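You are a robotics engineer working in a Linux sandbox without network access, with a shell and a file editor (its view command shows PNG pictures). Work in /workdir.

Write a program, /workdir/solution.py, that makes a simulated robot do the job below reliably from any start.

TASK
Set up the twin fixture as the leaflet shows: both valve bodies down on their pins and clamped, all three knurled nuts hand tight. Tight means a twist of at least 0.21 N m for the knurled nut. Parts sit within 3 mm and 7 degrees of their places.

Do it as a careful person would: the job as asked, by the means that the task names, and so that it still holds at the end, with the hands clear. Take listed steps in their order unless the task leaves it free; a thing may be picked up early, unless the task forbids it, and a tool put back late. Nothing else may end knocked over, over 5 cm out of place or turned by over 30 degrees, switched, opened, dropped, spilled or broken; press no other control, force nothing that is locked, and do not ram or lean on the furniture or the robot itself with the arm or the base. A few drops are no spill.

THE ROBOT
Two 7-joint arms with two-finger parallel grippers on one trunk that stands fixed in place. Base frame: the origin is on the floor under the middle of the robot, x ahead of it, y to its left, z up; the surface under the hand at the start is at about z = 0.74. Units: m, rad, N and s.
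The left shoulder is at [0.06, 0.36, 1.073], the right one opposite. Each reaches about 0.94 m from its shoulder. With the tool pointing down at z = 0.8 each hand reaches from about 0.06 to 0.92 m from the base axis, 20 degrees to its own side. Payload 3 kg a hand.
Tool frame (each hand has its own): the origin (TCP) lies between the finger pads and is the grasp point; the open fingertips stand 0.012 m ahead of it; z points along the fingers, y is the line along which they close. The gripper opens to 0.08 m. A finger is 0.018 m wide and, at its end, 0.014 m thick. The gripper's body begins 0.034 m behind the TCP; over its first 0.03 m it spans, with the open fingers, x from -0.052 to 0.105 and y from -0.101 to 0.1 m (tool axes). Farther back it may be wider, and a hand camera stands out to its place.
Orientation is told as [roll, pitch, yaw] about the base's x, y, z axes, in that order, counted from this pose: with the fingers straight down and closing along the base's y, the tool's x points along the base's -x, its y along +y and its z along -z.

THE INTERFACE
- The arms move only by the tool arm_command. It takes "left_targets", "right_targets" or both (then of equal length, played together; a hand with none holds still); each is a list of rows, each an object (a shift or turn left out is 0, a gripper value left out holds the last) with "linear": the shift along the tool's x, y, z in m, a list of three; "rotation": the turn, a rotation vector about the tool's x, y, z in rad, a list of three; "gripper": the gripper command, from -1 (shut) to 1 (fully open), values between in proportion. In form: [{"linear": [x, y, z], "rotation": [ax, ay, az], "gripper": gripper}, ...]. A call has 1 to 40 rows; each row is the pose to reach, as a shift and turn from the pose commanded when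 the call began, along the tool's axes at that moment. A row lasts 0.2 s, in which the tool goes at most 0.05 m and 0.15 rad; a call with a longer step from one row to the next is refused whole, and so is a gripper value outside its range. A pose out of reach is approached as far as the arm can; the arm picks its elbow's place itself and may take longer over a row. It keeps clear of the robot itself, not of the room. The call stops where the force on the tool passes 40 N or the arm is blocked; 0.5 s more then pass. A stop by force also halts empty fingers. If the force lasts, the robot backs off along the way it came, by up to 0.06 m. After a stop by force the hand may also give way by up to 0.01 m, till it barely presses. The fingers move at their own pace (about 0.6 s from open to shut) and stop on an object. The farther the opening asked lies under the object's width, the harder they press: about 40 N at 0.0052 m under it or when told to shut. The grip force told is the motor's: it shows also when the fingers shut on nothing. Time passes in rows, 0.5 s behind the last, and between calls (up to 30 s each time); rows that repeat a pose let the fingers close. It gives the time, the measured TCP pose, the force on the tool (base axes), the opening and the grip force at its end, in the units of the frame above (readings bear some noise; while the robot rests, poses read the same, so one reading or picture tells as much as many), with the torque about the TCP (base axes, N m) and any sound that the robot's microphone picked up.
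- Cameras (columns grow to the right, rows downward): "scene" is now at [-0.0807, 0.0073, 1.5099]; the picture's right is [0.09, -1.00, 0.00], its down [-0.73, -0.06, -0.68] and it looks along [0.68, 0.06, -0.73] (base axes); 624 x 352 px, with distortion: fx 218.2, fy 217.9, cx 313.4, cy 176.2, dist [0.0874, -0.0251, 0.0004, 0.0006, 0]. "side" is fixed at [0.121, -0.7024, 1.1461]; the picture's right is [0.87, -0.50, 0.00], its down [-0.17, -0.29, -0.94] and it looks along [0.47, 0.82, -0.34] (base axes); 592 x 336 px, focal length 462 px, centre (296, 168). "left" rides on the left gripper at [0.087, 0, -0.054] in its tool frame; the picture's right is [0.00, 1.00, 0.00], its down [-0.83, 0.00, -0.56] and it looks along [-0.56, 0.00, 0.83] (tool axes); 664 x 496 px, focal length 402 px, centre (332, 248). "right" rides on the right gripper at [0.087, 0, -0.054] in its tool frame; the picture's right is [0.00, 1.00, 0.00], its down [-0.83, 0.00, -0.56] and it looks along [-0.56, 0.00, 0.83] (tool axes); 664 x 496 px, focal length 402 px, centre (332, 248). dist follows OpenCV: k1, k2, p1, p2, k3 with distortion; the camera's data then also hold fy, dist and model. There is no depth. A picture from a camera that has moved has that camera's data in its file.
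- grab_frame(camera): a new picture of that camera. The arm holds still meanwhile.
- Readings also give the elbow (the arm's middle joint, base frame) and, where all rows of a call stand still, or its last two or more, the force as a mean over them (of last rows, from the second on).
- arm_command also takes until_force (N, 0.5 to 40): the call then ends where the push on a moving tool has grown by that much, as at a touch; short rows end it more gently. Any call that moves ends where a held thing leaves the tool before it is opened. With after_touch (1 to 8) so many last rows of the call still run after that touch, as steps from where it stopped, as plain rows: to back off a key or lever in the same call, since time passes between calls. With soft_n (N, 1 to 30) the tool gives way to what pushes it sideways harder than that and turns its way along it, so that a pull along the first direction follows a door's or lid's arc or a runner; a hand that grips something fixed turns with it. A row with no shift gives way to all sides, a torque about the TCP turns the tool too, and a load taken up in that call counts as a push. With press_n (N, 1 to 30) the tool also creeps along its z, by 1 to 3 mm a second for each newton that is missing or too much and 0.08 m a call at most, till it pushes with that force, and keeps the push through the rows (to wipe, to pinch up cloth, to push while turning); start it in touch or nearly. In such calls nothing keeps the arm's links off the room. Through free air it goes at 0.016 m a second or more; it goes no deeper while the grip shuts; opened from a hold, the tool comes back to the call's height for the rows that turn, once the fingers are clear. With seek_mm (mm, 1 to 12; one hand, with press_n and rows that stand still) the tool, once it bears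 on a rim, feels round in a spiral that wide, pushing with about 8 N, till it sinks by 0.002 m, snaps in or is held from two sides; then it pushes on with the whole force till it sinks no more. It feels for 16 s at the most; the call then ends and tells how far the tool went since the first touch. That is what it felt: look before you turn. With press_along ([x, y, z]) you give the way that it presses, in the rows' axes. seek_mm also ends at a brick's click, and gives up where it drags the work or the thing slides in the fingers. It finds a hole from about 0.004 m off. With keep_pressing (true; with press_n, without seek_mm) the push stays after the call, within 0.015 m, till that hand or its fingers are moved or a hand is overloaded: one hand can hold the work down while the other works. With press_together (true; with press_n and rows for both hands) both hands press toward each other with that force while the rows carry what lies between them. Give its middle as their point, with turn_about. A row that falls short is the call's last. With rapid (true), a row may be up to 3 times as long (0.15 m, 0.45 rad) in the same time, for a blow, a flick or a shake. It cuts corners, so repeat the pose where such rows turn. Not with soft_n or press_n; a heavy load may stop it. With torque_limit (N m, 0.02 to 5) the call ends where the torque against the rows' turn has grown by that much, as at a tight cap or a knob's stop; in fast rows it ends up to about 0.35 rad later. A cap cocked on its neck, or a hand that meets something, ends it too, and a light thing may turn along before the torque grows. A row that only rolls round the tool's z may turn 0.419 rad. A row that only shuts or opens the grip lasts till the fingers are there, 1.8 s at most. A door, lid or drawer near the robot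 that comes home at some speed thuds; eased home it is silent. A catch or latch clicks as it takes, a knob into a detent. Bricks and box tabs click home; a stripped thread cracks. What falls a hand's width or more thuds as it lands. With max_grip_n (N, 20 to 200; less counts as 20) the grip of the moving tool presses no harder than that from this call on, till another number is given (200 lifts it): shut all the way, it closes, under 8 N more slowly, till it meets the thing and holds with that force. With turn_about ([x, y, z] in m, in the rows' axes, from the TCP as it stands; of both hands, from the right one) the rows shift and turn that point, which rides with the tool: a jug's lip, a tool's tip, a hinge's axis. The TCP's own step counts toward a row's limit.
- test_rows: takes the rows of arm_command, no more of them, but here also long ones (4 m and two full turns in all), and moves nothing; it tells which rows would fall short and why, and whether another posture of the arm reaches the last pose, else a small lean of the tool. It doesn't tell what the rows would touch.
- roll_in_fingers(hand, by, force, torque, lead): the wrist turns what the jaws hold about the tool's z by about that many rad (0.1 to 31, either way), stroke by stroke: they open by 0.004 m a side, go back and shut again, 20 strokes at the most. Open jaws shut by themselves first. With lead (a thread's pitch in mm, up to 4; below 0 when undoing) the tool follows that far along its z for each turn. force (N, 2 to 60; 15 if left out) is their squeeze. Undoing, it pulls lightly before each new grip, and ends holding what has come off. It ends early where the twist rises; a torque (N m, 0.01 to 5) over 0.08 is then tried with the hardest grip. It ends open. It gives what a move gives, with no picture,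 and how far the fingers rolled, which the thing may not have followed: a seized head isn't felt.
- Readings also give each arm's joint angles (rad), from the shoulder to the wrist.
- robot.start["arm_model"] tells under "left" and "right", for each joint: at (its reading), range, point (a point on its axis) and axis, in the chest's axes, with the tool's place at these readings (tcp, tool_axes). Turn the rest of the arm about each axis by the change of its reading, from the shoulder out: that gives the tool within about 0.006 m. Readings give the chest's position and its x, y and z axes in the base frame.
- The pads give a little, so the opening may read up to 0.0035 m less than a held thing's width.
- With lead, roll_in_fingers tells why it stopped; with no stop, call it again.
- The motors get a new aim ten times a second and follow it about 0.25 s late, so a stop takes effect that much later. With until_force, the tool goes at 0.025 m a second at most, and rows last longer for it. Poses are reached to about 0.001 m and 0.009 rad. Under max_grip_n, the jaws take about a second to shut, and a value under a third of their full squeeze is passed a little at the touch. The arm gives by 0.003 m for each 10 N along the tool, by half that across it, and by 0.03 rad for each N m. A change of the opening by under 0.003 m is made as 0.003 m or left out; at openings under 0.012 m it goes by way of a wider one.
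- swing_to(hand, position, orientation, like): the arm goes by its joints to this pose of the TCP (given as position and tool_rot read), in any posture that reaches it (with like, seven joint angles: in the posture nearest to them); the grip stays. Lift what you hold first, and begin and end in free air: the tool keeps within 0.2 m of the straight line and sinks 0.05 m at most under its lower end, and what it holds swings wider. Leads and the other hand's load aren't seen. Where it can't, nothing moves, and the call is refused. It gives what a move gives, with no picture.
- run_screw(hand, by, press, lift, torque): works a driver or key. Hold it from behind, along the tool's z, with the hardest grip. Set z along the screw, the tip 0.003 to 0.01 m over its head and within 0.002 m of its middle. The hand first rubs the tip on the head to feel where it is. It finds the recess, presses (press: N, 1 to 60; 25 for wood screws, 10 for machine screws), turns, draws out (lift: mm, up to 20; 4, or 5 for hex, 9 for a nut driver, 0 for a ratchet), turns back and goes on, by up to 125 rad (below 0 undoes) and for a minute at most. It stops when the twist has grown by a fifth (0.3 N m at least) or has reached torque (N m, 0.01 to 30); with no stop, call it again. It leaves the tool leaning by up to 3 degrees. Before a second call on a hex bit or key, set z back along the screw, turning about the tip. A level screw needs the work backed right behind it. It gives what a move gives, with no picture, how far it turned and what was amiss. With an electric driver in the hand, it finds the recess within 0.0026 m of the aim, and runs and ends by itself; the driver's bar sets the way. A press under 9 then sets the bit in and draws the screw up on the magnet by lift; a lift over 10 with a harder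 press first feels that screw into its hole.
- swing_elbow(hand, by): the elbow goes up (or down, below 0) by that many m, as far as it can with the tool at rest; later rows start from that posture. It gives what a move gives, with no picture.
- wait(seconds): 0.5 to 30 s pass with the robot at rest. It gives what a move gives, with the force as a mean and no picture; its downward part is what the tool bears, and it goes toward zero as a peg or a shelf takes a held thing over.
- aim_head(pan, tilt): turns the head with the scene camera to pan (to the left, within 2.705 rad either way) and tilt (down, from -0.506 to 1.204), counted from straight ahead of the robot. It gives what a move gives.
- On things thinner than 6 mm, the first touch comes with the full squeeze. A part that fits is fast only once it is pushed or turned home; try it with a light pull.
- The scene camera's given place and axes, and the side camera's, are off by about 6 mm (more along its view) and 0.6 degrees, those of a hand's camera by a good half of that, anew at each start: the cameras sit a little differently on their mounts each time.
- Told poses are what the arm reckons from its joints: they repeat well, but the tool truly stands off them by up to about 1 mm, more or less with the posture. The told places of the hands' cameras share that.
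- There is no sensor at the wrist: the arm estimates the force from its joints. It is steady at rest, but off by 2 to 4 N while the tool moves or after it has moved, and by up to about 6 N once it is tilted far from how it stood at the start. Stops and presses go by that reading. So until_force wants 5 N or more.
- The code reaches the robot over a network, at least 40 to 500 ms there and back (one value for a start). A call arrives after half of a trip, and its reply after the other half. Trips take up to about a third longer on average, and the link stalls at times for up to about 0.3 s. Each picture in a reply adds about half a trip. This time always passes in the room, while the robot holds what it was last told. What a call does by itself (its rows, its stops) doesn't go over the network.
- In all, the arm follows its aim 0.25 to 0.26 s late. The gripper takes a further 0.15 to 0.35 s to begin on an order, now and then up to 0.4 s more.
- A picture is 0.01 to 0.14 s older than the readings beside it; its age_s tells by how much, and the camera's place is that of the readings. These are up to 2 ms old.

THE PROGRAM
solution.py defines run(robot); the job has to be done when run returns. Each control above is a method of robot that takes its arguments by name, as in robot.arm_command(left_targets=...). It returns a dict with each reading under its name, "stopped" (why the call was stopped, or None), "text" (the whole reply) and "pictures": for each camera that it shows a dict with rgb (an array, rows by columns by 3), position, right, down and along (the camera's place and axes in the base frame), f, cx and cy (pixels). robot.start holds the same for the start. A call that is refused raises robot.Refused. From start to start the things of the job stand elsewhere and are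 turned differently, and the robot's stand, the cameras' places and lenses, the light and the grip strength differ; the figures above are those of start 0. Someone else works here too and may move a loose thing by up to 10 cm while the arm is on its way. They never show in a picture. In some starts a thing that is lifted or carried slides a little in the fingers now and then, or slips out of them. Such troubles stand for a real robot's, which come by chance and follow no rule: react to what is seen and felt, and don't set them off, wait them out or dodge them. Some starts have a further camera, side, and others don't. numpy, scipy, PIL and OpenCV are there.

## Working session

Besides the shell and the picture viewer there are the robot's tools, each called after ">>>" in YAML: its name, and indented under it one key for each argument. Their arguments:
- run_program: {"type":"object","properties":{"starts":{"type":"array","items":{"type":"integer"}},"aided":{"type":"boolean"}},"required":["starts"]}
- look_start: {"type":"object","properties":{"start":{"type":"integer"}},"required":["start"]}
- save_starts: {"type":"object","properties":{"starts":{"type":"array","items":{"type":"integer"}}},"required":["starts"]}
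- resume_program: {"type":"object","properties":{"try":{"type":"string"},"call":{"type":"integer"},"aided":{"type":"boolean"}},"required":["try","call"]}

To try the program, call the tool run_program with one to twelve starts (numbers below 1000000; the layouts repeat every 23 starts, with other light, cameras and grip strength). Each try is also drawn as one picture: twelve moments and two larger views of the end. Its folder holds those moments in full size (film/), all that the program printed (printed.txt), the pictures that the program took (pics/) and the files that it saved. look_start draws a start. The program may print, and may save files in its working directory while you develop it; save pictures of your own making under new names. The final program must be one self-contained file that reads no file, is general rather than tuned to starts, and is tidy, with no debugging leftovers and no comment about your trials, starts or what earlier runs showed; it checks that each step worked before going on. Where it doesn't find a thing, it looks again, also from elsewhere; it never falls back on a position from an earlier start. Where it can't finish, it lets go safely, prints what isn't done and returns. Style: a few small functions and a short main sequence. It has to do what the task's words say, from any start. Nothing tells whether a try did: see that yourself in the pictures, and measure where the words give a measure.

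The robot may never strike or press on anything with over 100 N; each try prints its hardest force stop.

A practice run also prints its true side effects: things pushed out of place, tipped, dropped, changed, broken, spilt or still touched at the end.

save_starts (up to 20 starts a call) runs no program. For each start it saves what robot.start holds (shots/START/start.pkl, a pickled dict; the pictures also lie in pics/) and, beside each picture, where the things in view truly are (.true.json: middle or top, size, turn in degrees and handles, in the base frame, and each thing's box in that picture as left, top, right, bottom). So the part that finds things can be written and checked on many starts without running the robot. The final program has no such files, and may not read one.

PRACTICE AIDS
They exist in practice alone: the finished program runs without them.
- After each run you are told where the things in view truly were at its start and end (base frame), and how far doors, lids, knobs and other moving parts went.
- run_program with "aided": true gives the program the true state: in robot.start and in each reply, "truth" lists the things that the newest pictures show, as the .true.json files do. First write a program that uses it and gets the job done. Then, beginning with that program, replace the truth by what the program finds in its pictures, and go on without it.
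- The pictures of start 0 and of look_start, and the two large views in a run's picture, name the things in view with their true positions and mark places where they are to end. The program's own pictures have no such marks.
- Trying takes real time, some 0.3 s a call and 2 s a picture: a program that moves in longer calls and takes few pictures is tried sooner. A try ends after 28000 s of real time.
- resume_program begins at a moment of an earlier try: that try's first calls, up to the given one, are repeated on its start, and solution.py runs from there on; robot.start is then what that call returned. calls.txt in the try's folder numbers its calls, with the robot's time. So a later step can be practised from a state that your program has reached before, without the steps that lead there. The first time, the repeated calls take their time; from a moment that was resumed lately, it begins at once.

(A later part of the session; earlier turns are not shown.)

```bash
cd /workdir && cat src/c_bench.py src/d_arm.py
```

```text
# ---------------------------------------------------------------- the bench

CELL, CORNER, CELLS = 2 * MM, np.array([0.1, -0.9]), (540, 940)
RACK, PEG, STEM = 18 * MM, 20.5 * MM, 12 * MM       # the heights of the pins' rack, the washers' pegs and a pin's foot
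LEVELS = np.array([0, 12 * MM, RACK, PEG])          # of the tops that a part can lie on, above the bench
TILTS = [SAME] + [spin @ turn(x=lean) @ spin.T for lean in (0.25, 0.5, 1.0) for spin in spins(8)]
WORK_AREA = apply(shift(x=0.055), block(600, 1320, -20, -20))
LEAFLET_PATCH = lattice((0, 36), (-212, 212), [0]), lattice((-12, 36), (-232, 232), [0]), range(-30, 31)
BOARD_PATCH = block(50, 184, 0, 0), block(74, 208, 0, 0), range(-90, 90, 2)
Maps = namedtuple('Maps', 'tight roomy wide brink')     # things' heights with three margins; the bench's edge zone


def cells(points):
    index = np.clip(np.round((points[..., :2] - CORNER) / CELL).astype(int), 0, np.array(CELLS) - 1)
    return index[..., 0], index[..., 1]


def relief(solids):
    """A map of the solids' heights."""
    heights = np.zeros(CELLS, np.float32)
    for solid in sorted(solids, key=lambda solid: solid[:, 2].max()):
        paint(heights, ((solid[:, :2] - CORNER) / CELL)[:, ::-1], solid[:, 2].max())
    return heights


def chart(views, z):
    """A map of where something else than the bare bench shows, from 0 to 1."""
    grid = np.c_[CORNER + CELL * np.indices(CELLS).reshape(2, -1).T, np.full(np.prod(CELLS), z)]
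    seen, bare = np.zeros((2, *CELLS), np.float32)
    for view in views:
        pixels = view.project(grid).astype(np.float32).reshape(*CELLS, 2)
        seen += cv2.remap(view.free, pixels, None, cv2.INTER_NEAREST)
        bare += cv2.remap(view.masks['bench'], pixels, None, cv2.INTER_NEAREST)
    return np.clip(1.5 - 3 * bare / np.maximum(seen, 1), 0, 1)


class Bench:
    """What stands where: the fixture, the leaflet, the parts, and the heights of all else."""

    def __init__(self, fixture, views, placed):
        self.fixture, self.z = fixture, fixture[2, 3] - 20 * MM
        self.area = relief([apply(fixture, WORK_AREA)]) > 0
        self.loose, self.placed = [], placed
        plate = relief(Part(PLATE, fixture).solids[:1])
        covered, covered_higher = (chart(views, self.z + up * MM) * (plate == 0) for up in (0, 9))
        leaflets = self.find_shape(covered, *LEAFLET_PATCH)
        if not leaflets:
            raise Failed('the leaflet is not in sight')
        boards = self.find_shape(covered_higher, *BOARD_PATCH)
        self.leaflet = [apply(pose, solid) for pose in leaflets for solid in LEAFLET]
        known = np.maximum(plate, relief(self.leaflet + [apply(pose, solid) for pose in boards for solid in BOARD]))
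        unknown = np.uint8((covered > 0.5) & (known == 0))
        rack = cv2.dilate(cv2.erode(unknown, disc(39)), disc(33))
        self.ground = np.maximum(known, self.z + RACK * np.float32(rack))
        self.unexplained = unknown & (cv2.dilate(np.maximum(known, relief(self.solids())), disc(9)) == 0)
        self.notice(views)
        pegs = [Part(WASHER, pose @ shift(0, y * MM, PEG), 0.3) for pose in boards for y in PEGS]
        if self.lacks(WASHER) or not placed:
            self.loose += [peg for peg in pegs if not any(peg.matches(part, 15 * MM) for part in self.loose)]

    def find_shape(self, covered, shape, surround, yaws):
        """The pose of the patch that is most like a shape with bare bench round it, if there is one."""
        reach = int(norm(surround, axis=1).max() / CELL) + 1
        best = (0.0, None)
        for yaw in np.radians(yaws):
            inner, outer = np.zeros((2, 2 * reach + 1, 2 * reach + 1), np.float32)
            for mask, corners in ((inner, shape), (outer, surround)):
                paint(mask, apply(turn(z=yaw), corners)[:, 1::-1] / CELL + reach)
            rim = outer * (1 - inner)
            likeness = cv2.filter2D(covered, -1, inner / inner.sum() - rim / rim.sum()) * self.area
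            point = CORNER + CELL * np.array(np.unravel_index(likeness.argmax(), CELLS))
            best = max(best, (likeness.max(), shift(*point, self.z) @ turn(z=yaw)), key=lambda entry: entry[0])
        return [best[1]] if best[0] > 0.45 else []

    def solids(self, without=None):
        return [solid for part in [Part(PLATE, self.fixture)] + self.loose + self.placed if part is not without for solid in part.solids]

    def heights(self, without=None):
        clutter = cv2.dilate(cv2.morphologyEx(self.unexplained, cv2.MORPH_OPEN, disc(11)), disc(3))
        heights = np.maximum.reduce([self.ground, clutter * np.float32(self.z + RACK), relief(self.solids(without))])
        brink = cv2.dilate(np.uint8(~self.area), np.ones((71, 71)))
        return Maps(*(cv2.dilate(heights, margin) for margin in (disc(3), disc(7), np.ones((41, 41)))), brink)

    def bears(self, points):
        """Whether a part can lie at these points."""
        return self.area[cells(points)] & (abs(self.ground[cells(points)] - points[..., 2]) < 1.5 * MM)

    def lacks(self, kind):
        return sum(part.kind is kind for part in self.loose + self.placed) < sum(step[0] is kind for step in STEPS)

    def of(self, kind):
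        return [part for part in self.loose if part.kind is kind]

    def on_fixture(self, part):
        return (abs(apply(inv(self.fixture), part.middle)) < PLATE.points.max(0) + 25 * MM).all()

    def add(self, part):
        self.loose.append(part)
        self.unexplained &= cv2.dilate(relief(part.solids), disc(9)) == 0

    def forget(self, *parts):
        self.loose = [part for part in self.loose if not any(part.matches(other, 15 * MM, QUARTER) for other in parts)]

    def sightings(self, view, expected=()):
        """The loose parts that one picture may show."""
        ground = view.free & (1 - view.cover(self.leaflet + [solid for part in self.placed for solid in part.solids]))
        marks = spots(view, (0.5, 0.65, 0.8))
        marks = marks[map_coordinates(ground, marks.T[::-1], order=0) > 0]
        tried = [sighting(view, kind, pose) for kind, z in product(KINDS, self.z + LEVELS)
                 for pose in guesses(view, kind, marks, ground, z, self.bears)]
        sunk = [Part(kind, pose) for kind in (PIN, POST) for pose in
                guesses(view, kind, marks, ground, self.z + RACK - STEM, lambda foot: self.bears(foot + [0, 0, STEM])) if pose[2, 2] > 0.9]
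        tried += [sighting(view, part.kind, part.pose) for part in (*sunk, *expected)]
        return [part for part in tried if part.score > 0.45]

    def notice(self, views):
        """Adds the loose parts in these pictures that aren't known yet."""
        for part in vote(views, [self.sightings(view) for view in views]):
            new = all(other.distance(part) > 15 * MM for other in self.of(part.kind))
            if new and (part.score > 0.65 or self.lacks(part.kind)):
                self.add(part)

    def notice_stray(self, views, kind):
        """Adds a lost part that these pictures show in any attitude; it may lean on something or lie on other parts."""
        known, tops = self.loose + self.placed, np.maximum(self.ground, relief(self.solids())).clip(self.z)
        stands = np.uint8(self.ground > np.maximum(relief(Part(PLATE, self.fixture).solids), self.z + MM))
        ceiling = np.where(self.area & (cv2.dilate(stands, disc(11)) == 0), cv2.dilate(tops, disc(31)) + 8 * MM, 0)

        def fitted(pose, slack):
            part = Part(kind, *fit(views, kind, pose, slack, reaches=(7, 4, 2)))
            sunk = part.middle[2] - max(self.ground[cells(part.middle)], self.z) < np.ptp(kind.points, axis=0).min() / 2 - 3 * MM
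            fits_in = not sunk and all(part.distance(other) > 12 * MM and not other.encloses(part.middle) for other in known)
            shown = min(0.8 * sum(view.sees(apply(part.pose, kind.points)) for view in views), 1)
            return Part(kind, part.pose, fits_in * shown * part.score * np.mean([colour_match(view, part) for view in views]))

        def best(parts, count):
            return sorted(parts, key=lambda part: -part.score)[:count]

        rough = []
        for view in views:
            ground = view.free & (1 - view.cover([solid for part in known if part.kind.colour == kind.colour for solid in part.solids]))
            marks = rings(view) if kind is WASHER else spots(view, (0.5, 0.65, 0.8))
            rough += [Part(kind, pose) for z in self.z + MM * np.arange(0, 70, 5)
                      for pose in guesses(view, kind, marks, ground, z, lambda foot: foot[..., 2] < ceiling[cells(foot)])]
        drops = [tops[cells(part.foot)] - part.foot[2] for part in rough]
        level = [fitted(raised(part.pose, drop), ON_BENCH) for part, drop in zip(rough, drops) if abs(drop) < 3 * MM]
        level = [fitted(part.pose @ way, ON_BENCH) for part, way in product(best(level, 3), kind.ways_up)]
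        leaning = [fitted(part.pose, ANYHOW) for part in rough]
        for count, ways in ((6, [SAME]), (2, kind.ways_up)):
            leaning = [fitted(about(part.middle, tilt) @ part.pose @ way, ANYHOW)
                       for part, tilt, way in product(best(leaning, count), TILTS, ways)]
        for part in best(level + [Part(kind, part.pose, 0.8 * part.score) for part in leaning], 1):
            if part.score > 0.43:
                self.add(part)


# ---------------------------------------------------------------- the arms

OPEN = 80 * MM
FINGER = np.vstack([lattice((-9, 0, 9), ys, [z]) for ys, z in (((0, 7, 14), 12), ([17], -6), ([20], -18), ([27], -34))])
HAND = np.vstack([lattice(np.linspace(-16, 16, 4), np.linspace(-102, 102, 15), [-34]),
                  lattice((-27, 27), np.linspace(-102, 102, 15), (-45, -70, -95)),
                  lattice((-52, -40), (-30, -15, 0, 15, 30), (-41, -61, -81)),
                  lattice((45, 65, 85), (-45, -30, -15, 0, 15, 30, 45), [-44]),
                  lattice([95], (-45, -30, -15, 0, 15, 30, 45), [-49]),
                  lattice([106], (-45, -30, -15, 0, 15, 30, 45), (-66, -85)),
                  ring(176, -110)[::2], ring(176, -135)[::2]])
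UPPER_ARM, FOREARM, WRIST, WRIST_OFFSET, WRIST_RADIUS = 0.327, 0.393, 0.207, 0.088, 0.075
ASIDES = (SAME, shift(-0.16), shift(-0.08), shift(-0.02, 0.07), shift(-0.02, -0.07))      # of a way's corners
READINGS = ('position', 'tool_rot', 'width', 'wrist_torque')


def yaw_of(poses):
    return heading(poses[..., 1]) - QUARTER


def gaps(poses, points, heights):
    """For each pose, the least height of its points above the map."""
    world = points @ poses[..., :3, :3].swapaxes(-1, -2) + poses[..., None, :3, 3]
    return (world[..., 2] - heights[cells(world)]).min(-1)


class Hand:
    """An arm with its gripper and camera."""

    def __init__(self, robot, name):
        self.robot, self.name, self.side = robot, name, 1 if name == 'left' else -1
        self.shoulder = robot.start['chest position'] + np.array([0.06, 0.36 * self.side, 0])
        self.home = tool_pose((0.35, 0.58 * self.side, 1.08), 0)
        self.calibration, self.shunned = Calibration(SAME, SAME), []
        self.note(robot.start)
        slide = (inv(self.pose @ CAMERA) @ camera_pose(robot.start['pictures'][name]))[2, 3]
        self.told_camera = CAMERA @ shift(z=slide if abs(slide) > MM else 0)        # less than that is the readings' noise

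    def note(self, reply):
        """Takes in a reply's readings; gives the reason if the call was stopped."""
        position, angles, self.width, self.torque = (reply[f'{self.name}_{key}'] for key in READINGS)
        attitude = turn(*Rotation.from_euler('xyz', angles).as_rotvec())
        self.pose = self.reading = self.calibration.base @ shift(*position) @ attitude @ DOWN
        return reply['stopped']

    def look(self):
        picture = self.robot.grab_frame(camera=self.name)['pictures'][self.name]
        view = View(picture, camera_pose(picture) @ inv(self.told_camera), self.width, self.calibration)
        self.pose = view.tool
        return view

    def calibrate(self, mount, base, views, fixture):
        self.calibration, self.pose = Calibration(mount, base), base @ inv(self.calibration.base) @ self.pose
        for view in views:
            view.correct(self.calibration)
        self.calibration.bench_colour = bench_colour(views, fixture)

    def holds(self, width):
        return -3.5 * MM < self.width - width < 1.5 * MM

    # What the arm can do

    def bearing(self, poses):
        """The yaw at which the wrist's roll is in the middle of its range."""
        return heading(poses[..., :3, 3] - self.shoulder) - self.side * np.pi / 4

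    def wrist(self, poses):
        """The places of the last joint and of the forearm's end."""
        along = poses[..., :3, 2]
        joint = poses[..., :3, 3] - WRIST * along
        across = np.cross(along, np.cross(self.shoulder - joint, along))
        return joint, joint + WRIST_OFFSET * across / norm(across, axis=-1, keepdims=True)

    def stretch(self, poses):
        return norm(self.wrist(poses)[1] - self.shoulder, axis=-1)

    def strain(self, poses):
        """How awkward the poses are for this arm; infinite where it can't take them."""
        stretch, lean = self.stretch(poses), np.arccos(np.clip(-poses[..., 2, 2], -1, 1))
        roll = abs(wrap(yaw_of(poses) - self.bearing(poses)))
        able = (stretch > 0.22) & (stretch < 0.715) & (lean < 1.15) & (roll < 2.6)
        able &= (abs(poses[..., 2, 1]) < 0.45) & (self.side * poses[..., 1, 3] > -0.28)
        for pose in self.shunned:
            able &= apart(poses, pose) > 0.025
        cost = 3 * lean * (1 + lean) + ((roll + 0.5 * lean) / 2.2) ** 4 + 2500 * np.maximum(stretch - 0.68, 0) ** 2
        return np.where(able, cost + 6 * self.bent_back(poses), np.inf)

    def bent_back(self, poses):
        """Whether the wrist has to bend outward from the forearm to about its limit."""
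        line = self.wrist(poses)[1] - self.shoulder
        length = norm(line, axis=-1)
        forearm = np.arccos(np.minimum((FOREARM ** 2 + length ** 2 - UPPER_ARM ** 2) / (2 * FOREARM * length), 1))
        return np.arccos((line * poses[..., :3, 2]).sum(-1) / length) < forearm - 0.33

    def room(self, poses, openings, finger_map, maps):
        """How far the fingers, and the rest of the hand, are above what lies under them."""
        finger = FINGER + np.multiply.outer(openings, [0, 0.5, 0])[..., None, :]
        wrist = np.stack(self.wrist(poses), -2)
        wrist = (wrist[..., 2] - WRIST_RADIUS - maps.wide[cells(wrist)]).min(-1)
        return (gaps(poses, np.concatenate([finger, finger * [1, -1, 1]], -2), finger_map),
                np.minimum(gaps(poses, HAND, maps.roomy), wrist))

    def reaches(self, *corners):
        rows = self.rows(self.sweep([self.pose, *corners], 0.2, 0.6))
        return 'fall short' not in self.robot.test_rows(**rows)['text']

    # Moves

    def sweep(self, corners, step, angle=0.13):
        """The poses along straight lines between the corners, with the wrist's roll kept in its range."""
        def state(pose):
            yaw = self.bearing(pose) + wrap(yaw_of(pose) - self.bearing(pose))
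            return np.r_[pose[:3, 3], yaw, rotvec(turn(z=-yaw) @ pose @ DOWN)]

        poses = []
        for start, end in zip(map(state, corners), map(state, corners[1:])):
            way = end - start
            count = int(max(norm(way[:3]) / step, (abs(way[3]) + norm(way[4:])) / angle)) + 1
            poses += [shift(*s[:3]) @ turn(z=s[3]) @ turn(*s[4:]) @ DOWN for s in np.linspace(start, end, count + 1)[1:]]
        return poses

    def rows(self, poses, opening=None):
        grip = {} if opening is None else {'gripper': float(np.clip(2 * opening / OPEN - 1, -1, 1))}
        rows, turned = [], np.zeros(3)
        for step in inv(self.pose) @ np.array(poses):
            short = rotvec(step)
            turned = min(short, short * (1 - 2 * np.pi / max(norm(short), 1e-9)), key=lambda way: norm(way - turned))
            rows.append({'linear': step[:3, 3].tolist(), 'rotation': turned.tolist(), **grip})
        return {f'{self.name}_targets': rows}

    def play(self, poses, opening=None, **options):
        """Plays a row for each pose; gives the reason if the arm was stopped."""
        for first in range(0, len(poses), 40):
            some = poses[first:first + 40]
            stopped = self.note(self.robot.arm_command(**self.rows(some, opening), **options))
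            if stopped or apart(self.reading, some[-1]) > 10 * MM:
                return stopped or 'the arm fell short'
            if apart(self.reading, some[-1]) < 2.5 * MM:
                self.pose = some[-1]
        return None

    def move(self, *corners, opening=None, step=0.045):
        """Goes through free air."""
        stopped = self.play(self.sweep([self.pose, *corners], step), opening)
        if stopped:
            raise Failed(stopped)

    def feel(self, *corners, step=2 * MM, force=8):
        """Goes slowly; tells whether it stopped at a touch."""
        return bool(self.play(self.sweep([self.pose, *corners], step), until_force=force))

    def grip(self, opening):
        self.play([self.pose], opening, max_grip_n=40)

    def unwind(self):
        """Swings the parked arm into the posture that is most like its first, away from its joints' ends."""
        first = list(self.robot.start[f'{self.name}_joint angles'])
        return not self.note(self.robot.swing_to(hand=self.name, position=self.home[:3, 3].tolist(), orientation=[0, 0, 0], like=first))

    def route(self, corners, maps, load, opening):
        """The cost and the poses of a way that climbs over things in ramps; a load is kept low and over bare bench."""
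        poses = np.array([corners[0], *self.sweep(corners, 14 * MM, 0.064)])
        gap, under = np.min(self.room(poses, opening, maps.roomy, maps), 0), cells(poses[:, :3, 3])
        if load is None:
            lift, toll = np.maximum(20 * MM - gap, 0), 0
        else:
            lift = 12 * MM - np.minimum(gap, gaps(poses, load, maps.roomy))
            toll = 2 * (maps.roomy[under] - maps.roomy.min()) + 0.03 * maps.brink[under] + 0.5 * (poses[:, 2, 3] + lift - maps.roomy.min())
        way = np.r_[0, np.cumsum(norm(np.diff(poses[:, :2, 3], axis=0), axis=1))]
        poses[:, 2, 3] = (poses[:, 2, 3] + lift - np.maximum(abs(way - way[:, None]) - 15 * MM, 0)).max(1)
        return (0.02 + toll + (self.stretch(poses) > 0.715)) @ np.gradient(way) + 0.1 * poses[:, 2, 3].max(), poses

    def travel(self, end, maps, load=None, opening=None):
        """Goes up, over and down to a pose, round things where that pays; a load is carried gently."""
        ways = ([self.pose, first @ self.pose, last @ end, end] for first, last in product(ASIDES[:2 if load is None else None], repeat=2))
        routes = (self.route(corners, maps, load, max(self.width, opening or 0)) for corners in ways)
        poses = min(routes, key=lambda route: route[0])[1]
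        if load is None:
            self.move(*poses[::2], poses[-1], end, opening=opening)
        else:
            self.move(*poses, end, step=21 * MM)

    def lookout(self, point, distance, pitch, yaw):
        """The pose from which the camera looks at a point, or as near to that as the arm reaches."""
        pose = tool_pose(point, yaw * self.side, pitch) @ shift(*-apply(CAMERA, np.array([0, 0, distance])))
        inward = (self.shoulder - point) * [1, 1, 0]
        while self.stretch(pose) > 0.69:
            pose = shift(*5 * MM * inward / norm(inward)) @ pose
        return pose
```

```bash
cd /workdir && cat src/e_plan.py src/f_job.py
```

```text
# ---------------------------------------------------------------- planning

JAW = np.float32([[-10.2, -34], [10.2, -34], [10.2, 13.2], [-10.2, 13.2]])      # mm: a finger, with a margin
PAD = np.float32([[-8, -5], [8, -5], [8, 10], [-8, 10]])                        # mm: the part of it that bears
EASY = 4                    # the cost of a move that needs no second thought
PLAY = 12 * MM              # how much wider than a part the fingers open round it


@dataclass(eq=False)
class Move:
    """A part's way from one place to another in one grip."""
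    cost: float
    hand: Hand
    part: Part
    goal: Part
    held: np.ndarray        # the part's pose in the tool's frame
    width: float
    take: np.ndarray        # the tool's poses at both ends
    give: np.ndarray
    rough: bool = False     # the part may turn as the fingers shut


def overlaps(points, patch):
    """Whether the points' hull meets a patch, as seen along the line on which the fingers close."""
    return cv2.intersectConvexConvex(hull(points[:, ::2] / MM), patch)[0] > 0


@cache
def holds(kind):
    """The ways to hold a part: the tool's poses on it, the widths between the pads, and costs."""
    found = []
    for (rank, (axis, width, x, z, depth)), turned, pitch in product(enumerate(kind.grips), spins(2 if kind.symmetry else 1), range(-180, 180, 5)):
        tool = shift(x * MM, 0, z * MM) @ axis @ turned @ turn(y=np.radians(pitch)) @ DOWN @ shift(z=-depth * MM)
        solids = [apply(inv(tool), solid) for solid in kind.solids]
        points, wider = np.vstack(solids), [solid for solid in solids if abs(solid[:, 1]).max() > (width / 2 + 0.3) * MM]
        bears = all(overlaps(points[side * points[:, 1] > (width / 2 - 0.6) * MM], PAD) for side in (-1, 1))
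        if bears and points[:, 2].min() > -30 * MM and not any(overlaps(solid, JAW) for solid in wider):
            found.append((tool, width * MM, 0.4 * rank))
    return [np.array(column) for column in zip(*found)]


@cache
def variants(kind, fineness=24):
    """The turns that leave a part as it is."""
    turns = spins(kind.symmetry or fineness)
    return np.vstack([turns, turns @ about(kind.middle, turn(y=np.pi))]) if kind.reversible else turns


def crowding(hand, poses, widths, maps):
    """How near the hand comes to other things at these grips; infinite where it meets them."""
    openings = np.minimum(widths + PLAY, OPEN)
    (fingers, rest), (roomy, _) = (hand.room(poses, openings, heights, maps) for heights in (maps.tight, maps.roomy))
    cost = 3 * np.exp(-rest.clip(0) / (8 * MM)) + np.exp(-fingers.clip(0) / MM) + 0.7 * (roomy < 0)
    return np.where((fingers > 0.4 * MM) & (rest > 2 * MM), cost, np.inf)


def blinded(poses, part, maps):
    """Whether something stands between the camera and the part's foot as the hand nears these grips."""
    eyes = lattice([87], (-18, 18), [-74]) @ poses[:, :3, :3].swapaxes(1, 2) + poses[:, None, :3, 3]
    line = np.linspace(part.foot, eyes, 21)[4:]
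    return (line[..., 2] < maps.tight[cells(line)]).any((0, 2))


def grips(hand, part, maps):
    """For each way to hold a part where it is, the best pose of the tool and its cost."""
    tools, widths, costs = holds(part.kind)
    poses = part.pose @ variants(part.kind) @ tools[:, None]
    cost = hand.strain(poses) + costs[:, None]
    able = np.isfinite(cost)
    cost[able] += crowding(hand, poses[able], widths[able.nonzero()[0]], maps) + 1.2 * blinded(poses[able], part, maps)
    best = np.arange(len(tools)), cost.argmin(1)
    return poses[best], cost[best]


def stopovers(bench, maps, part, seat):
    """Free spots on the bench and on the fixture's rim where a part can be set down on its way."""
    def free(points, margin):
        level = (abs(maps.tight - points[0, 2]) < 2 * MM) & bench.area
        return points[cv2.distanceTransform(level.astype(np.uint8), cv2.DIST_L2, 3)[cells(points)] * CELL > margin]

    size = norm(part.kind.points[:, :2], axis=1).max()
    spots = free(apply(bench.fixture, lattice(range(-200, 121, 40), range(-480, 481, 40), [-20])), size + 35 * MM)
    spots = spots[np.argsort(norm(spots - seat.middle, axis=1) + 0.5 * norm(spots - part.middle, axis=1))][:32:2]
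    rim = np.vstack([lattice((-44, 44), (-120, -50, 50, 120), [0]), lattice((-20, 20), (-150, 150), [0])])
    return [*spots, *free(apply(bench.fixture, rim), min(size, 10 * MM))]


def link(hands, start, goal, options, level):
    """The best move between two places; level asks for a grip along the part's axis."""
    tools, widths, _ = holds(start.kind)
    moves = []
    for hand in hands:
        (takes, first), (gives, second) = options(hand, start), options(hand, goal)
        cost = np.where(level & (tools[:, 2, 2] > -0.999), np.inf, first + second)
        best = cost.argmin()
        moves.append(Move(cost[best], hand, start, goal, inv(tools[best]), widths[best], takes[best], gives[best]))
    return min(moves, key=lambda move: move.cost)


def plan(bench, hands, part, seat, detour):
    """The best move of a part to its seat or, as a detour, to a stopover that turns it upright or brings it within reach."""
    kind, maps = part.kind, bench.heights(without=part)
    options = cache(lambda hand, place: grips(hand, place, maps))
    if not detour:
        return link(hands, part, seat, options, kind is NUT)

    def by_way_of(stop):
        move = link(hands, part, stop, options, False)
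        move.cost += np.inf if gaps(stop.pose, kind.cloud, maps.roomy) < -MM else 50 * (stop.middle[2] - bench.z)
        choice = sum(np.isfinite(options(hand, stop)[1]).mean() for hand in hands)
        move.cost += 1 + min(link(hands, stop, seat, options, kind is NUT).cost, 100 - 50 * choice + 50 * stop.distance(seat))
        return move

    spots = stopovers(bench, maps, part, seat)
    for rest in sorted((SAME, *kind.tumbles), key=lambda rest: -round(rest[2, 2])):
        turns = spins(1 if kind.symmetry == 0 and abs(rest[2, 2]) > 0.9 else 8)
        move = min((by_way_of(Part(kind, resting(kind, spin @ rest, spot))) for spot in spots for spin in turns), key=lambda move: move.cost)
        if np.isfinite(move.cost):
            break
    return move


def pull_clear(bench, hand, part):
    """The best move that pinches a hemmed-in part any way that fits and takes it to open bench."""
    maps, points = bench.heights(without=part), np.vstack(part.solids)
    low, reach = part.foot + [0, 0, max(MM, np.ptp(points[:, 2]) - 37 * MM)], max(6 * MM, 0.35 * np.ptp(part.kind.points[:, 0]))
    offs, pitches = np.array(list(product(np.linspace(-reach, reach, 9), np.linspace(-0.6, 0.6, 9)))).T
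    takes = np.array([shift(*low) @ spin @ shift(off - 9 * MM * np.sin(pitch), 0, 9 * MM * abs(np.sin(pitch))) @ turn(y=pitch) @ DOWN
                      for spin in spins(36) for off, pitch in zip(offs, pitches)]) @ shift(z=-12 * MM)
    widths = 2 * abs((points - low) @ takes[:, :3, 1].T).max(0)
    cost = 40 + hand.strain(takes) + 3 * blinded(takes, part, maps) + 250 * np.tile(abs(offs), 36) + 60 * widths
    cost += sum(crowding(hand, takes, share * widths, maps) for share in (0, 0.5, 1)) + np.where(widths < OPEN - 6 * MM, 0, np.inf)
    moves = []
    for spot in stopovers(bench, maps, part, part)[:16]:
        way = shift(*spot - part.foot)
        total = cost + hand.strain(way @ takes) + crowding(hand, way @ takes, widths, maps) + 20 * norm(spot - part.foot)
        best, goal = total.argmin(), Part(part.kind, way @ part.pose)
        moves.append(Move(total[best], hand, part, goal, inv(takes[best]) @ part.pose, widths[best], takes[best], way @ takes[best], True))
    return min(moves, key=lambda move: move.cost)


def cheapest(moves):
    return min((move for move in moves if move and np.isfinite(move.cost)), key=lambda move: move.cost, default=None)


def rough_move(bench, hands, parts):
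    return cheapest(pull_clear(bench, hand, part) for hand, part in product(hands, parts))


def next_move(bench, hands, parts, seat):
    """The first easy move among these parts, else the best one, else one that clears a neighbour away."""
    moves = []
    for detour, part in product((False, True), parts):
        moves.append(plan(bench, hands, part, seat, detour))
        if moves[-1].cost < EASY + 3 * detour:
            return cheapest(moves)
    hemmed_in = [part for part in parts if bench.heights(without=part).wide[cells(part.foot)] > part.foot[2] + 5 * MM]
    moves.append(rough_move(bench, hands, hemmed_in))
    neighbours = [(other.distance(part), other) for part, other in product(parts, bench.loose) if other is not part]
    for distance, other in sorted(neighbours, key=lambda entry: entry[0]):
        if distance < 0.1 and not cheapest(moves):
            moves.append(plan(bench, hands, other, other, True))
    return cheapest(moves)


# ---------------------------------------------------------------- handling a part

HOVER = 60 * MM
PITCH = 1.25                                # mm, of the studs' thread
SNUG, TIGHT, AMPLE = 0.22, 0.25, 0.46       # N m: to run a nut down to, to accept with a margin, to stop at
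PECKS = [SAME] * 2 + [shift(radius * MM * np.sin(angle), radius * MM * np.cos(angle)) @ turn(z=0.017 * np.sin(2 * angle))
                      for radius, angle in product((0.8, 1.7), np.radians((180, 0, 120, 300, 240, 60)))]


def locate(bench, hand, part, half_hidden):
    """Looks at a part from close by and gives it as it truly lies; one that is half hidden needn't show."""
    view = hand.look()
    offsets = lattice(range(-6, 7, 3), range(-6, 7, 3), [0])
    seeds = [Part(part.kind, shift(*offset) @ part.pose @ way) for offset, way in product(offsets, part.kind.ways_up)]
    for found in vote([view], [bench.sightings(view, seeds)]):
        if any(found.matches(seed, 6 * MM) for seed in seeds):
            bench.forget(part)
            bench.add(found)
            if found.lean(part) > QUARTER:
                raise Failed('it lies the other way up')
            return found
    if not half_hidden:
        raise Failed('it is not where it was seen')
    return part


def in_hand(view, kind, held):
    """Where a part sits in the fingers, in which it may have slid, and whether it shows there at all."""
    pads, expected = shift(*(view.tool @ shift(z=4 * MM))[:3, 3]) @ turn(z=yaw_of(view.tool)), Part(kind, view.tool @ held)
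    part = Part(kind, *fit([view], kind, expected.pose, (MM, 0.4 * MM, 0.3 * MM, 0.01, 0.02, 0.01), pads))
    if part.score < 0.55 or not part.matches(expected, 1.2 * MM, 0.04):
        slides = [pads @ shift(z=up * MM) @ turn(y=tilt) @ inv(pads) for up, tilt in product((2, 0, -3, -6), (-0.15, 0, 0.15))]
        slack = (0.5 * MM, 0.4 * MM, 3 * MM, 0.01, 0.1, 0.01)
        fits = [Part(kind, *fit([view], kind, slide @ expected.pose, slack, pads)) for slide in slides]
        part = max([part] + [slid for slid in fits if slid.score > 0.55], key=lambda other: other.score - 20 * other.distance(expected))
    return inv(view.tool) @ part.pose if part.score > 0.4 else held, part.score > 0.3


def seated(view, seat):
    part = Part(seat.kind, *fit([view], seat.kind, seat.pose, (2 * MM, 2 * MM, 0.4 * MM, 0.01, 0.01, 0.03), reaches=(6, 3, 2)))
    return view.sees(seat.middle) and part.score > 0.45 and part.matches(seat, 2.5 * MM, 0.1)


def pick(bench, move):
    """Takes a part; gives the tool's pose where it did."""
    hand = move.hand
    hand.travel(raised(move.take, HOVER), bench.heights(), opening=move.width + 30 * MM)
    part = locate(bench, hand, move.part, move.part.score > 0.4 and (move.rough or bench.on_fixture(move.part)))
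    take = min(part.pose @ variants(part.kind, 180) @ inv(move.held), key=lambda pose: apart(pose, move.take))
    if apart(take, move.take) > 3 * MM and np.isinf(crowding(hand, raised(take, 2.5 * MM), move.width, bench.heights(without=part))):
        raise Failed('something is in the way')
    hand.move(raised(take, 40 * MM), opening=move.width + PLAY)
    if hand.feel(take, step=5 * MM) and not move.rough:
        raise Failed('the fingers met something')
    hand.grip(0)
    if move.rough and hand.width > 4 * MM:
        move.width = hand.width
    if not hand.holds(move.width):
        raise Failed('the grip missed')
    bench.forget(part)
    return take


def put(bench, move, give, entry):
    """Brings the held part down where the tool's pose says, feeling round for its seat if need be."""
    hand, kind, held, goal = move.hand, move.part.kind, move.held, give @ move.held
    hand.travel(raised(give, entry + 12 * MM), bench.heights(), apply(held, kind.cloud))
    for count, peck in enumerate(PECKS if entry else PECKS[:1]):
        held, shows = (held, True) if move.rough else in_hand(hand.look(), kind, held)
        if entry and not shows and (count or kind is NUT):
            raise Failed('it has slid too far in the fingers')
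        give = about(goal[:3, 3], peck) @ goal @ inv(held)
        hand.feel(raised(give, hand.pose[2, 3] - give[2, 3]), raised(give, -3 * MM))
        if not hand.holds(move.width):
            raise Failed('it slipped out of the fingers')
        if hand.reading[2, 3] < give[2, 3] + 2.5 * MM:
            return
        hand.move(raised(hand.pose, 5 * MM))
    raise Failed('it would not go down')


def let_go(hand):
    hand.grip(hand.width + PLAY)
    hand.move(raised(hand.pose, HOVER), step=20 * MM)


def run_down(hand):
    """Spins the nut between the fingers till it bears."""
    for _ in range(4):
        if hand.note(hand.robot.roll_in_fingers(hand=hand.name, by=31, torque=SNUG, lead=PITCH)):
            return


def twist_after(hand, roll):
    """Rolls the wrist a little and gives the twist that it then feels."""
    hand.move(hand.pose @ turn(z=roll))
    return hand.torque[2]


def nip_up(hand, width):
    """Turns the nut with the whole grip, stroke by stroke; gives the most twist that it bore over five steps."""
    most = 0.0
    for back in (-0.05, -0.1, -0.1):
        idle = np.mean([twist_after(hand, back) for _ in range(8)])
        hand.grip(0)
        felt = [0.0] * 4
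        while most < AMPLE and len(felt) < 24 and hand.holds(width):
            felt.append(twist_after(hand, 0.04) - idle)
            most = max(most, np.mean(felt[-5:]))
        hand.grip(width + PLAY)
        if most >= AMPLE:
            break
    return most


def carry(bench, move, final):
    """Takes a part to its goal; if that fails it is laid back where it was."""
    hand, kind = move.hand, move.part.kind
    take = pick(bench, move)
    try:
        put(bench, move, move.give, final * kind.entry * MM)
    except Failed:
        if hand.holds(move.width):
            hand.shunned.append(move.give)
            put(bench, move, take, 0)
        raise
    if not final:
        bench.add(move.goal)
    elif kind is NUT:
        run_down(hand)
    let_go(hand)


# ---------------------------------------------------------------- the job

TOUR = ((0.47, 0.5, 0.3), (0.7, 0.48, 0.2), (0.7, 0.17, 0.2), (0.47, 0.15, 0.3))     # x, y to the arm's side, pitch
CLOSE_UPS = ((-0.35, 0), (0.05, 0.8), (0.3, -0.3), (0.05, -1.5))                      # pitch, yaw
PLATE_TOP = 0.76


class Job:
    def __init__(self, robot):
        self.hands, self.errors = [Hand(robot, 'left'), Hand(robot, 'right')], (Failed, ValueError, robot.Refused)
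        self.hand, self.bench, self.placed, self.mishaps, self.asides = self.hands[0], None, [], [], cycle((0, 0.03, 0.06))

    def persist(self, tries, step, *arguments):
        """Repeats a step till it tells that it worked."""
        for _ in range(tries):
            try:
                if step(*arguments):
                    return True
            except self.errors as why:
                print(f'{step.__name__}: {why}')
        return False

    def go(self, hand, pose):
        """Takes an empty hand to a pose, or as far above it as clears the bench."""
        if self.bench is None:
            hand.move(pose, opening=OPEN)
        else:
            maps = self.bench.heights()
            hand.travel(raised(pose, max(20 * MM - min(hand.room(pose, OPEN, maps.roomy, maps)), 0)), maps, opening=OPEN)

    def park(self, hand):
        if apart(hand.pose, hand.home) > 0.01:
            self.go(hand, hand.home)
        return True

    def use(self, hand):
        """Gets the other arm out of this one's way."""
        self.hand = hand
        self.park(self.hands[hand is self.hands[0]])

    def visit(self, hand, poses):
        """Takes a picture from each pose."""
        self.use(hand)
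        views = []
        for pose in poses:
            self.go(hand, pose)
            views.append(hand.look())
        return views

    def tour(self, aside):
        """Each hand's pictures of its half of the bench."""
        return {hand: self.visit(hand, [tool_pose((x - aside, (y - aside) * hand.side, 1.1), 0, pitch) for x, y, pitch in TOUR])
                for hand in self.hands}

    def survey(self):
        """Finds the fixture, calibrates both cameras on it and maps the bench."""
        aside = next(self.asides)
        views = self.tour(aside)
        plate, holes = max((find_plate(view, PLATE_TOP) for view in sum(views.values(), [])), key=lambda entry: entry[1])
        if holes < 5:
            raise Failed('the fixture is not in sight')
        found = {}
        for hand in reversed(self.hands):
            point = plate[:3, 3] + [0, 0.03 * hand.side, 0]
            views[hand] += self.visit(hand, [hand.lookout(point, 0.265 + aside, *angles) for angles in CLOSE_UPS])
            found[hand] = solve_mount(views[hand], plate)
        fixture = found[self.hands[0]][1]
        for hand, (mount, plate) in found.items():
            hand.calibrate(mount, fixture @ inv(plate), views[hand], fixture)
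        self.bench = Bench(fixture, sum(views.values(), []), self.placed)
        return True

    def search(self, seat, kind, points):
        """Looks for a missing part round these points, then all over the bench; tells whether the seat is filled."""
        for point in points:
            if self.bench.lacks(kind):
                hand = min(self.hands, key=lambda hand: norm(point - hand.shoulder) - 0.15 * (hand is self.hand))
                views = self.visit(hand, [hand.lookout(np.r_[point[:2], PLATE_TOP], 0.26, 0.35, yaw) for yaw in (0.5, -0.5, -1.5)])
                if sum(seated(view, seat) for view in views) > 1:
                    return True
                self.bench.notice_stray(views, kind)
                self.bench.notice(views)
        if self.bench.lacks(kind):
            self.bench = Bench(self.bench.fixture, sum(self.tour(next(self.asides)).values(), []), self.placed)
        return False

    def choose(self, goal):
        """The next move toward a seat that the arm is known to be able to make, if there is one."""
        def troubles(part):
            return sum(part.matches(other, 15 * MM) for other in self.mishaps)

        parts = sorted(self.bench.of(goal.kind), key=lambda part: (troubles(part), part.middle[1]))
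        parts = [part for part in parts if self.bench.on_fixture(part) and troubles(part) < 3] or parts
        stubborn = [part for part in parts[:1] if troubles(part) % 3 == 2]
        while move := rough_move(self.bench, self.hands, stubborn) or next_move(self.bench, self.hands, parts, goal):
            hand, way = move.hand, [raised(move.take, HOVER), move.take, raised(move.take, HOVER), raised(move.give, HOVER), move.give]
            self.use(hand)
            if hand.reaches(*way) or self.park(hand) and self.persist(1, hand.unwind) and hand.reaches(*way):
                break
            hand.shunned.append(move.give if hand.reaches(*way[:2]) else move.take)
        return move

    def recover(self, move, seat):
        """Sets down what the hand still holds and finds out where the part is."""
        hand = move.hand
        self.mishaps.append(move.part)
        hand.shunned.append(move.take)
        self.bench.forget(move.part)
        if hand.holds(move.width):
            hand.feel(raised(hand.pose, -0.2), step=5 * MM)
        let_go(hand)
        return self.search(seat, move.part.kind, [hand.pose[:3, 3], seat.middle])

    def install(self, seat):
        """Makes one move toward a seat; tells whether the seat is filled."""
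        goal, parts = Part(seat.kind, raised(seat.pose, LET_GO.get(seat.kind, 0))), self.bench.of(seat.kind)
        move = self.choose(goal)
        if move is None:
            for hand in self.hands:
                hand.shunned.clear()
            self.bench.forget(*parts)
            return self.search(seat, seat.kind, [part.middle for part in parts + [seat]])
        try:
            carry(self.bench, move, move.goal is goal)
        except self.errors as why:
            print(f'{move.part.kind.name}: {why}')
            return self.recover(move, seat)
        if move.goal is not goal:
            return False
        return seated(move.hand.look(), seat) or self.search(seat, seat.kind, [seat.middle]) or self.bench.lacks(seat.kind)

    def tighten(self, seat):
        """Tightens a nut that has been run down; tells whether it is tight."""
        maps = self.bench.heights(without=seat)
        move = link(self.hands, seat, seat, lambda hand, place: grips(hand, place, maps), True)
        if np.isinf(move.cost):
            raise Failed('the nut is out of reach')
        hand = move.hand
        self.use(hand)
        hand.travel(raised(move.take, 30 * MM), self.bench.heights(), opening=move.width + PLAY)
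        hand.feel(move.take, step=5 * MM)
        try:
            tight = nip_up(hand, move.width) >= TIGHT
            if not tight:
                run_down(hand)
        finally:
            let_go(hand)
        return tight and seated(hand.look(), seat)

    def set_up(self):
        """Does the leaflet's steps in their order; tells how that went."""
        if not self.persist(3, self.survey):
            return 'Not done: the fixture and the leaflet were not found.'
        seats = [Part(kind, self.bench.fixture @ shift(0, y * MM, z * MM) @ turn(z=yaw)) for kind, y, z, yaw in STEPS]
        for seat in seats:
            if not self.persist(16, self.install, seat):
                return 'Not done, still to be seated: ' + ', '.join(left.kind.name for left in seats[len(self.placed):])
            self.placed.append(seat)
        for hand in self.hands:
            hand.shunned.clear()
        loose = sum(not self.persist(4, self.tighten, seat) for seat in seats if seat.kind is NUT)
        return f'Not done: {loose} of the nuts did not come tight.' if loose else 'Done: all parts are seated and the nuts are tight.'


def run(robot):
    job = Job(robot)
    print(job.set_up())
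    for hand in job.hands:
        job.persist(2, job.park, hand)
```

```bash
cd /workdir && cat t69.py; echo ------; cat t33.py; echo -----; cat dev/spy.py; echo ----; cat dev/full.py; echo; cat brief2.py
```

```text
from t33 import *
STAND=Kind('pin stand',[block(100,180,0,18)],[(block(100,180,18,18),1)],shiny=True)
STAND2=Kind('pin stand',[block(100,180,0,18)])
def one(d):
    V,B=survey(d);plate=relief(Part(PLATE,B.fixture).solids[:1]);ch=chart(V,B.z+9*MM)*(plate==0)
    boards=B.find_shape(ch,*BOARD_PATCH);known=relief(B.leaflet+[apply(p,s) for p in boards for s in BOARD])
    r=B.find_shape(ch*(known==0),block(88,168,0,0),block(112,192,0,0),range(-90,90,2))
    if not r:return d+' none',None
    f=lambda p:f'{p[0,3]*1e3:.0f} {p[1,3]*1e3:.0f} {np.degrees(heading(p[:3,0])):.0f}'
    p,s=fit(V,STAND,r[0],reaches=(8,4,2))
    return f'{d[5:8]}_{d[14:]}: {f(r[0])} > {f(p)} {s:.1f}',p
if __name__=='__main__':
    D=sorted(glob.glob('runs/02[23]_*')+[x for x in glob.glob('runs/019_*') if '110' not in x]+glob.glob('runs/018_*'),key=lambda d:int(d.split('start')[1])%23)
    R=Pool(2).map(one,D)
    for k in range(23):print(k,' | '.join(r[0] for d,r in zip(D,R) if int(d.split('start')[1])%23==k))
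------
# rebuild the bench from the survey pictures of runs and compare with truth
from t16 import *
from t26 import pics
from multiprocessing import Pool
def survey(d):
    f=sorted(glob.glob(d+'/state_*.b64'))[0];B0=state(f);n=int(f[-8:-4]);P=pics(d)
    ks=[k for k in sorted(P) if k<=n][-16:]
    V=[view_of(P[k],Calibration(*B0.cal['right' in P[k]])) for k in ks]
    return V,B0
def one(d):
    V,B0=survey(d);t0=time.time();B=Bench(B0.fixture,V,[]);s=int(d.split('start')[1]);T=truth(s);o=f'{d[5:]} {time.time()-t0:.0f}s {[len(B.of(k)) for k in KINDS]}'
    for p in B.loose:
        t=min(T,key=lambda t:norm(np.array(t['centre'])-p.middle));e=(np.array(t['centre'])-p.middle)*1e3
        if 3.5<norm(e)<20 or abs(e[2])>2.5 and norm(e)<20 or p.score<0.5:o+=f'\n    {p.kind.name[:6]} sc {p.score:.2f} z {p.middle[2]*1e3:.0f} err {e.round(1)} {t["name"]}'
    m=np.maximum(B.ground,relief(B.solids()));im=cv2.applyColorMap(np.clip(np.sqrt(np.clip(m-B.z,0,1))*900,0,255).astype(np.uint8),cv2.COLORMAP_JET)
    im[abs(B.ground-B.z-RACK)<1e-4]=255
    im=im[::-1,::-1][60:460,120:820].copy();cv2.putText(im,d[5:],(5,390),0,1,(255,255,255),2)
    return o,cv2.resize(im,(490,280),interpolation=cv2.INTER_AREA)[...,::-1]
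if __name__=='__main__':
    R=Pool(2).map(one,sys.argv[1:]);print('\n'.join(r[0] for r in R));sheet([r[1] for r in R],3)
-----


# ---- DEV ONLY
import pickle, time, traceback, zlib, base64
np.set_printoptions(suppress=True, linewidth=200, precision=1)
class Spy:
    def __init__(s, robot):
        s.r = robot; s.start = robot.start; s.Refused = robot.Refused; s.n = 0; s.clock = 0; s.f = open('texts.txt', 'w'); s.truth = []; s.pics = 0; s.tw = []
    def __getattr__(s, name):
        def f(**kw):
            s.n += 1
            o = getattr(s.r, name)(**kw)
            s.last = o; s.clock = o.get('clock', s.clock); s.truth = o.get('truth', s.truth)
            opts = {k: (len(v) if k.endswith('targets') else v) for k, v in kw.items()}
            s.f.write(f'#{s.n} {name} {opts}\n{o["text"]}\n'); s.f.flush()
            h = 'left' if 'left_targets' in kw or kw.get('hand') == 'left' else 'right'
            if name == 'arm_command': s.tw.append('|%.0f|' % o[h + '_finger_force'] if 'max_grip_n' in kw else '%.0f' % (100 * o[h + '_wrist_torque'][2]))
            if name == 'roll_in_fingers': say('   roll', np.array(o[h + '_position']) * 1e3, o.get('fingers rolled'), o.get('strokes'), o['stopped'])
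            elif name == 'test_rows' and 'fall short' in o['text']: say('   test:', o['text'][:200])
            elif o['stopped'] and 'as was asked' not in o['stopped']: say('   STOP', np.array(o[h + '_position']) * 1e3, o[h + '_width'], o['stopped'])
            for k in o:
                if 'sound' in k or 'heard' in k: say('   SOUND', k, o[k])
            return o
        return f
def six(p): return np.r_[p[:3, 3] * 1000, np.degrees(rotvec(p))]
LOG = open('log.txt', 'w'); real_print = print
def print(*a):
    real_print(*a, file=LOG, flush=True)
    if str(a[0]).startswith(('Done', 'Not done')): real_print(*a)
def say(*a): print(f'#{SPY.n} t{SPY.clock:.0f}', *a)
def desc(h, p): return f'({p[0,3]:.3f},{p[1,3]:.3f},{p[2,3]-.74:.3f}) y{np.degrees(wrap(yaw_of(p))):.0f} p{np.degrees(np.arctan2(p[2,0],-p[2,2])):.0f} st{h.stretch(p):.3f} w{wrap(yaw_of(p)-h.bearing(p)):.1f}'
def true_near(part):
    T = [t for t in SPY.truth if part.kind.name.split()[-1] in t['name'] and part.kind.name.split()[0] in t['name'] and norm(np.array(t['centre']) - part.middle) < 0.03]
    return ' true ' + str([((np.array(t['centre']) - part.middle) * 1e3, t.get('yaw'), t.get('tilt')) for t in T]) if T else ''
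def hook(name, after=None, before=None, owner=None):
    old = getattr(owner, name) if owner else globals()[name]
    def new(*a, **k):
        if before: before(*a, **k)
        r = old(*a, **k)
        if after: after(r, *a, **k)
        return r
    new.__name__ = name
    setattr(owner, name, new) if owner else globals().__setitem__(name, new)
def dump_state(job):
    B = job.bench; pk = lambda L: [(KINDS.index(p.kind), p.pose, p.score) for p in L]
    d = dict(B.__dict__, dbg=None, loose=pk(B.loose), placed=pk(B.placed), cal=[(h.calibration.mount, h.calibration.base, h.calibration.bench_colour) for h in job.hands])
    open(f'state_{SPY.n:04d}.b64', 'wb').write(base64.b64encode(zlib.compress(pickle.dumps(d))))
hook('carry', before=lambda b, m, final: say(f'{m.part.kind.name} {"" if final else "ROUGH STOPOVER " if m.rough else "STOPOVER "}{m.hand.name} c{m.cost:.1f} w{m.width*1e3:.0f}', desc(m.hand, m.take), '->', desc(m.hand, m.give)))
hook('locate', lambda r, b, h, p, hh: say('   located' if r is not p else '   UNSEEN', (r.middle - p.middle) * 1e3, f'{np.degrees(r.lean(p)):.1f}deg sc {r.score:.2f}', 'loose', len(b.loose), true_near(r)))
hook('in_hand', lambda R, v, k, held: (r := R[0]) is None or say('   in hand', (Part(k, v.tool @ r).middle - Part(k, v.tool @ held).middle) * 1e3, np.degrees(rotvec(r @ inv(held))), f'sc {fit([v], k, v.tool @ r, (0,) * 6, reaches=(2,))[1]:.2f} w {v.width*1e3:.1f}', true_near(Part(k, v.tool @ r))))
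hook('seated', lambda r, v, s: say('   seated', r, *(lambda p, sc: ((p[:3, 3] - s.pose[:3, 3]) * 1e3, round(sc, 2)))(*fit([v], s.kind, s.pose, (2 * MM, 2 * MM, 0.4 * MM, 0.01, 0.01, 0.03), reaches=(6, 3, 2))), true_near(s)))
hook('feel', lambda r, h, *c, **k: (len(c) > 1 or r) and say('   feel', r, (h.reading[:3, 3] - c[-1][:3, 3]) * 1e3 - [0, 0, 3 * (len(c) > 1)], 'F', SPY.last[h.name + '_force']), owner=Hand)
hook('choose', before=lambda j, g: dump_state(j), owner=Job)
hook('search', lambda r, j, s, k, p: say('   search ->', r, [(p.middle * 1e3, round(float(p.score), 2), round(p.pose[2, 2])) for p in j.bench.of(k)], 'TRUE', [(t['centre'], t.get('tilt')) for t in SPY.truth if k.name in t['name']]), owner=Job)
hook('survey', lambda r, j, *a: say('survey', six(j.bench.fixture), [six(h.calibration.mount) for h in j.hands], six(j.hands[1].calibration.base), 'leaflet', len(j.bench.leaflet), [(k.name[:4], len(j.bench.of(k))) for k in KINDS]), owner=Job)
hook('notice_stray', lambda r, b, v, k: say('   stray', [(apply(inv(b.fixture), P[0].middle) * 1e3, round(float(P[0].score), 2), round(np.degrees(np.arccos(np.clip(P[0].pose[2, 2], -1, 1))))) for P in [[p] for p in b.of(k)] if P]), owner=Bench)
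hook('nip_up', lambda r, h, w: say(f'   twist {r:.2f}', ' '.join(SPY.tw)), before=lambda h, w: setattr(SPY, 'tw', []))
real_run = run
def run(robot):
    global SPY
    SPY = Spy(robot)
    try: real_run(SPY)
    finally: say('end')
----


import sys,re
# very short: troubles, twists, stopovers
for d in sys.argv[1:]:
    o=[];cur='';tw=[]
    for l in open(f'{d}/log.txt'):
        m=re.match(r'#(\d+) t(\d+) ([a-z ]+?) (ROUGH )?(STOPOVER )?(left|right) c([\d.]+)',l)
        if m:
            cur=f'#{m[1]} {m[3].split()[-1] if "clamp" not in m[3] else m[3].split()[0]}'
            if m[5]:o.append(cur+(' ROUGH' if m[4] else ' stop'))
        elif m:=re.match(r'[a-z_ ]+: (.*)',l):o.append(cur+' !'+('SLIP' if 'left the tool' in l else '40N' if 'limit' in l else m[1][:28]))
        elif 'twist ' in l and 'roll' not in l:tw.append(l.split()[3]+f'/{l.count("|0|")}')
        elif 'STOP [' in l and 'left the tool' not in l:o.append(l.split()[0]+' STOP '+l.split('):')[-1][:30])
        elif 'SOUND' in l and 'thud' in l:o.append('thud')
        elif l.startswith('Not done'):o.append(l.strip())
    s='; '.join(o);print(d[5:],' '.join(tw),'|',s[:900])
```

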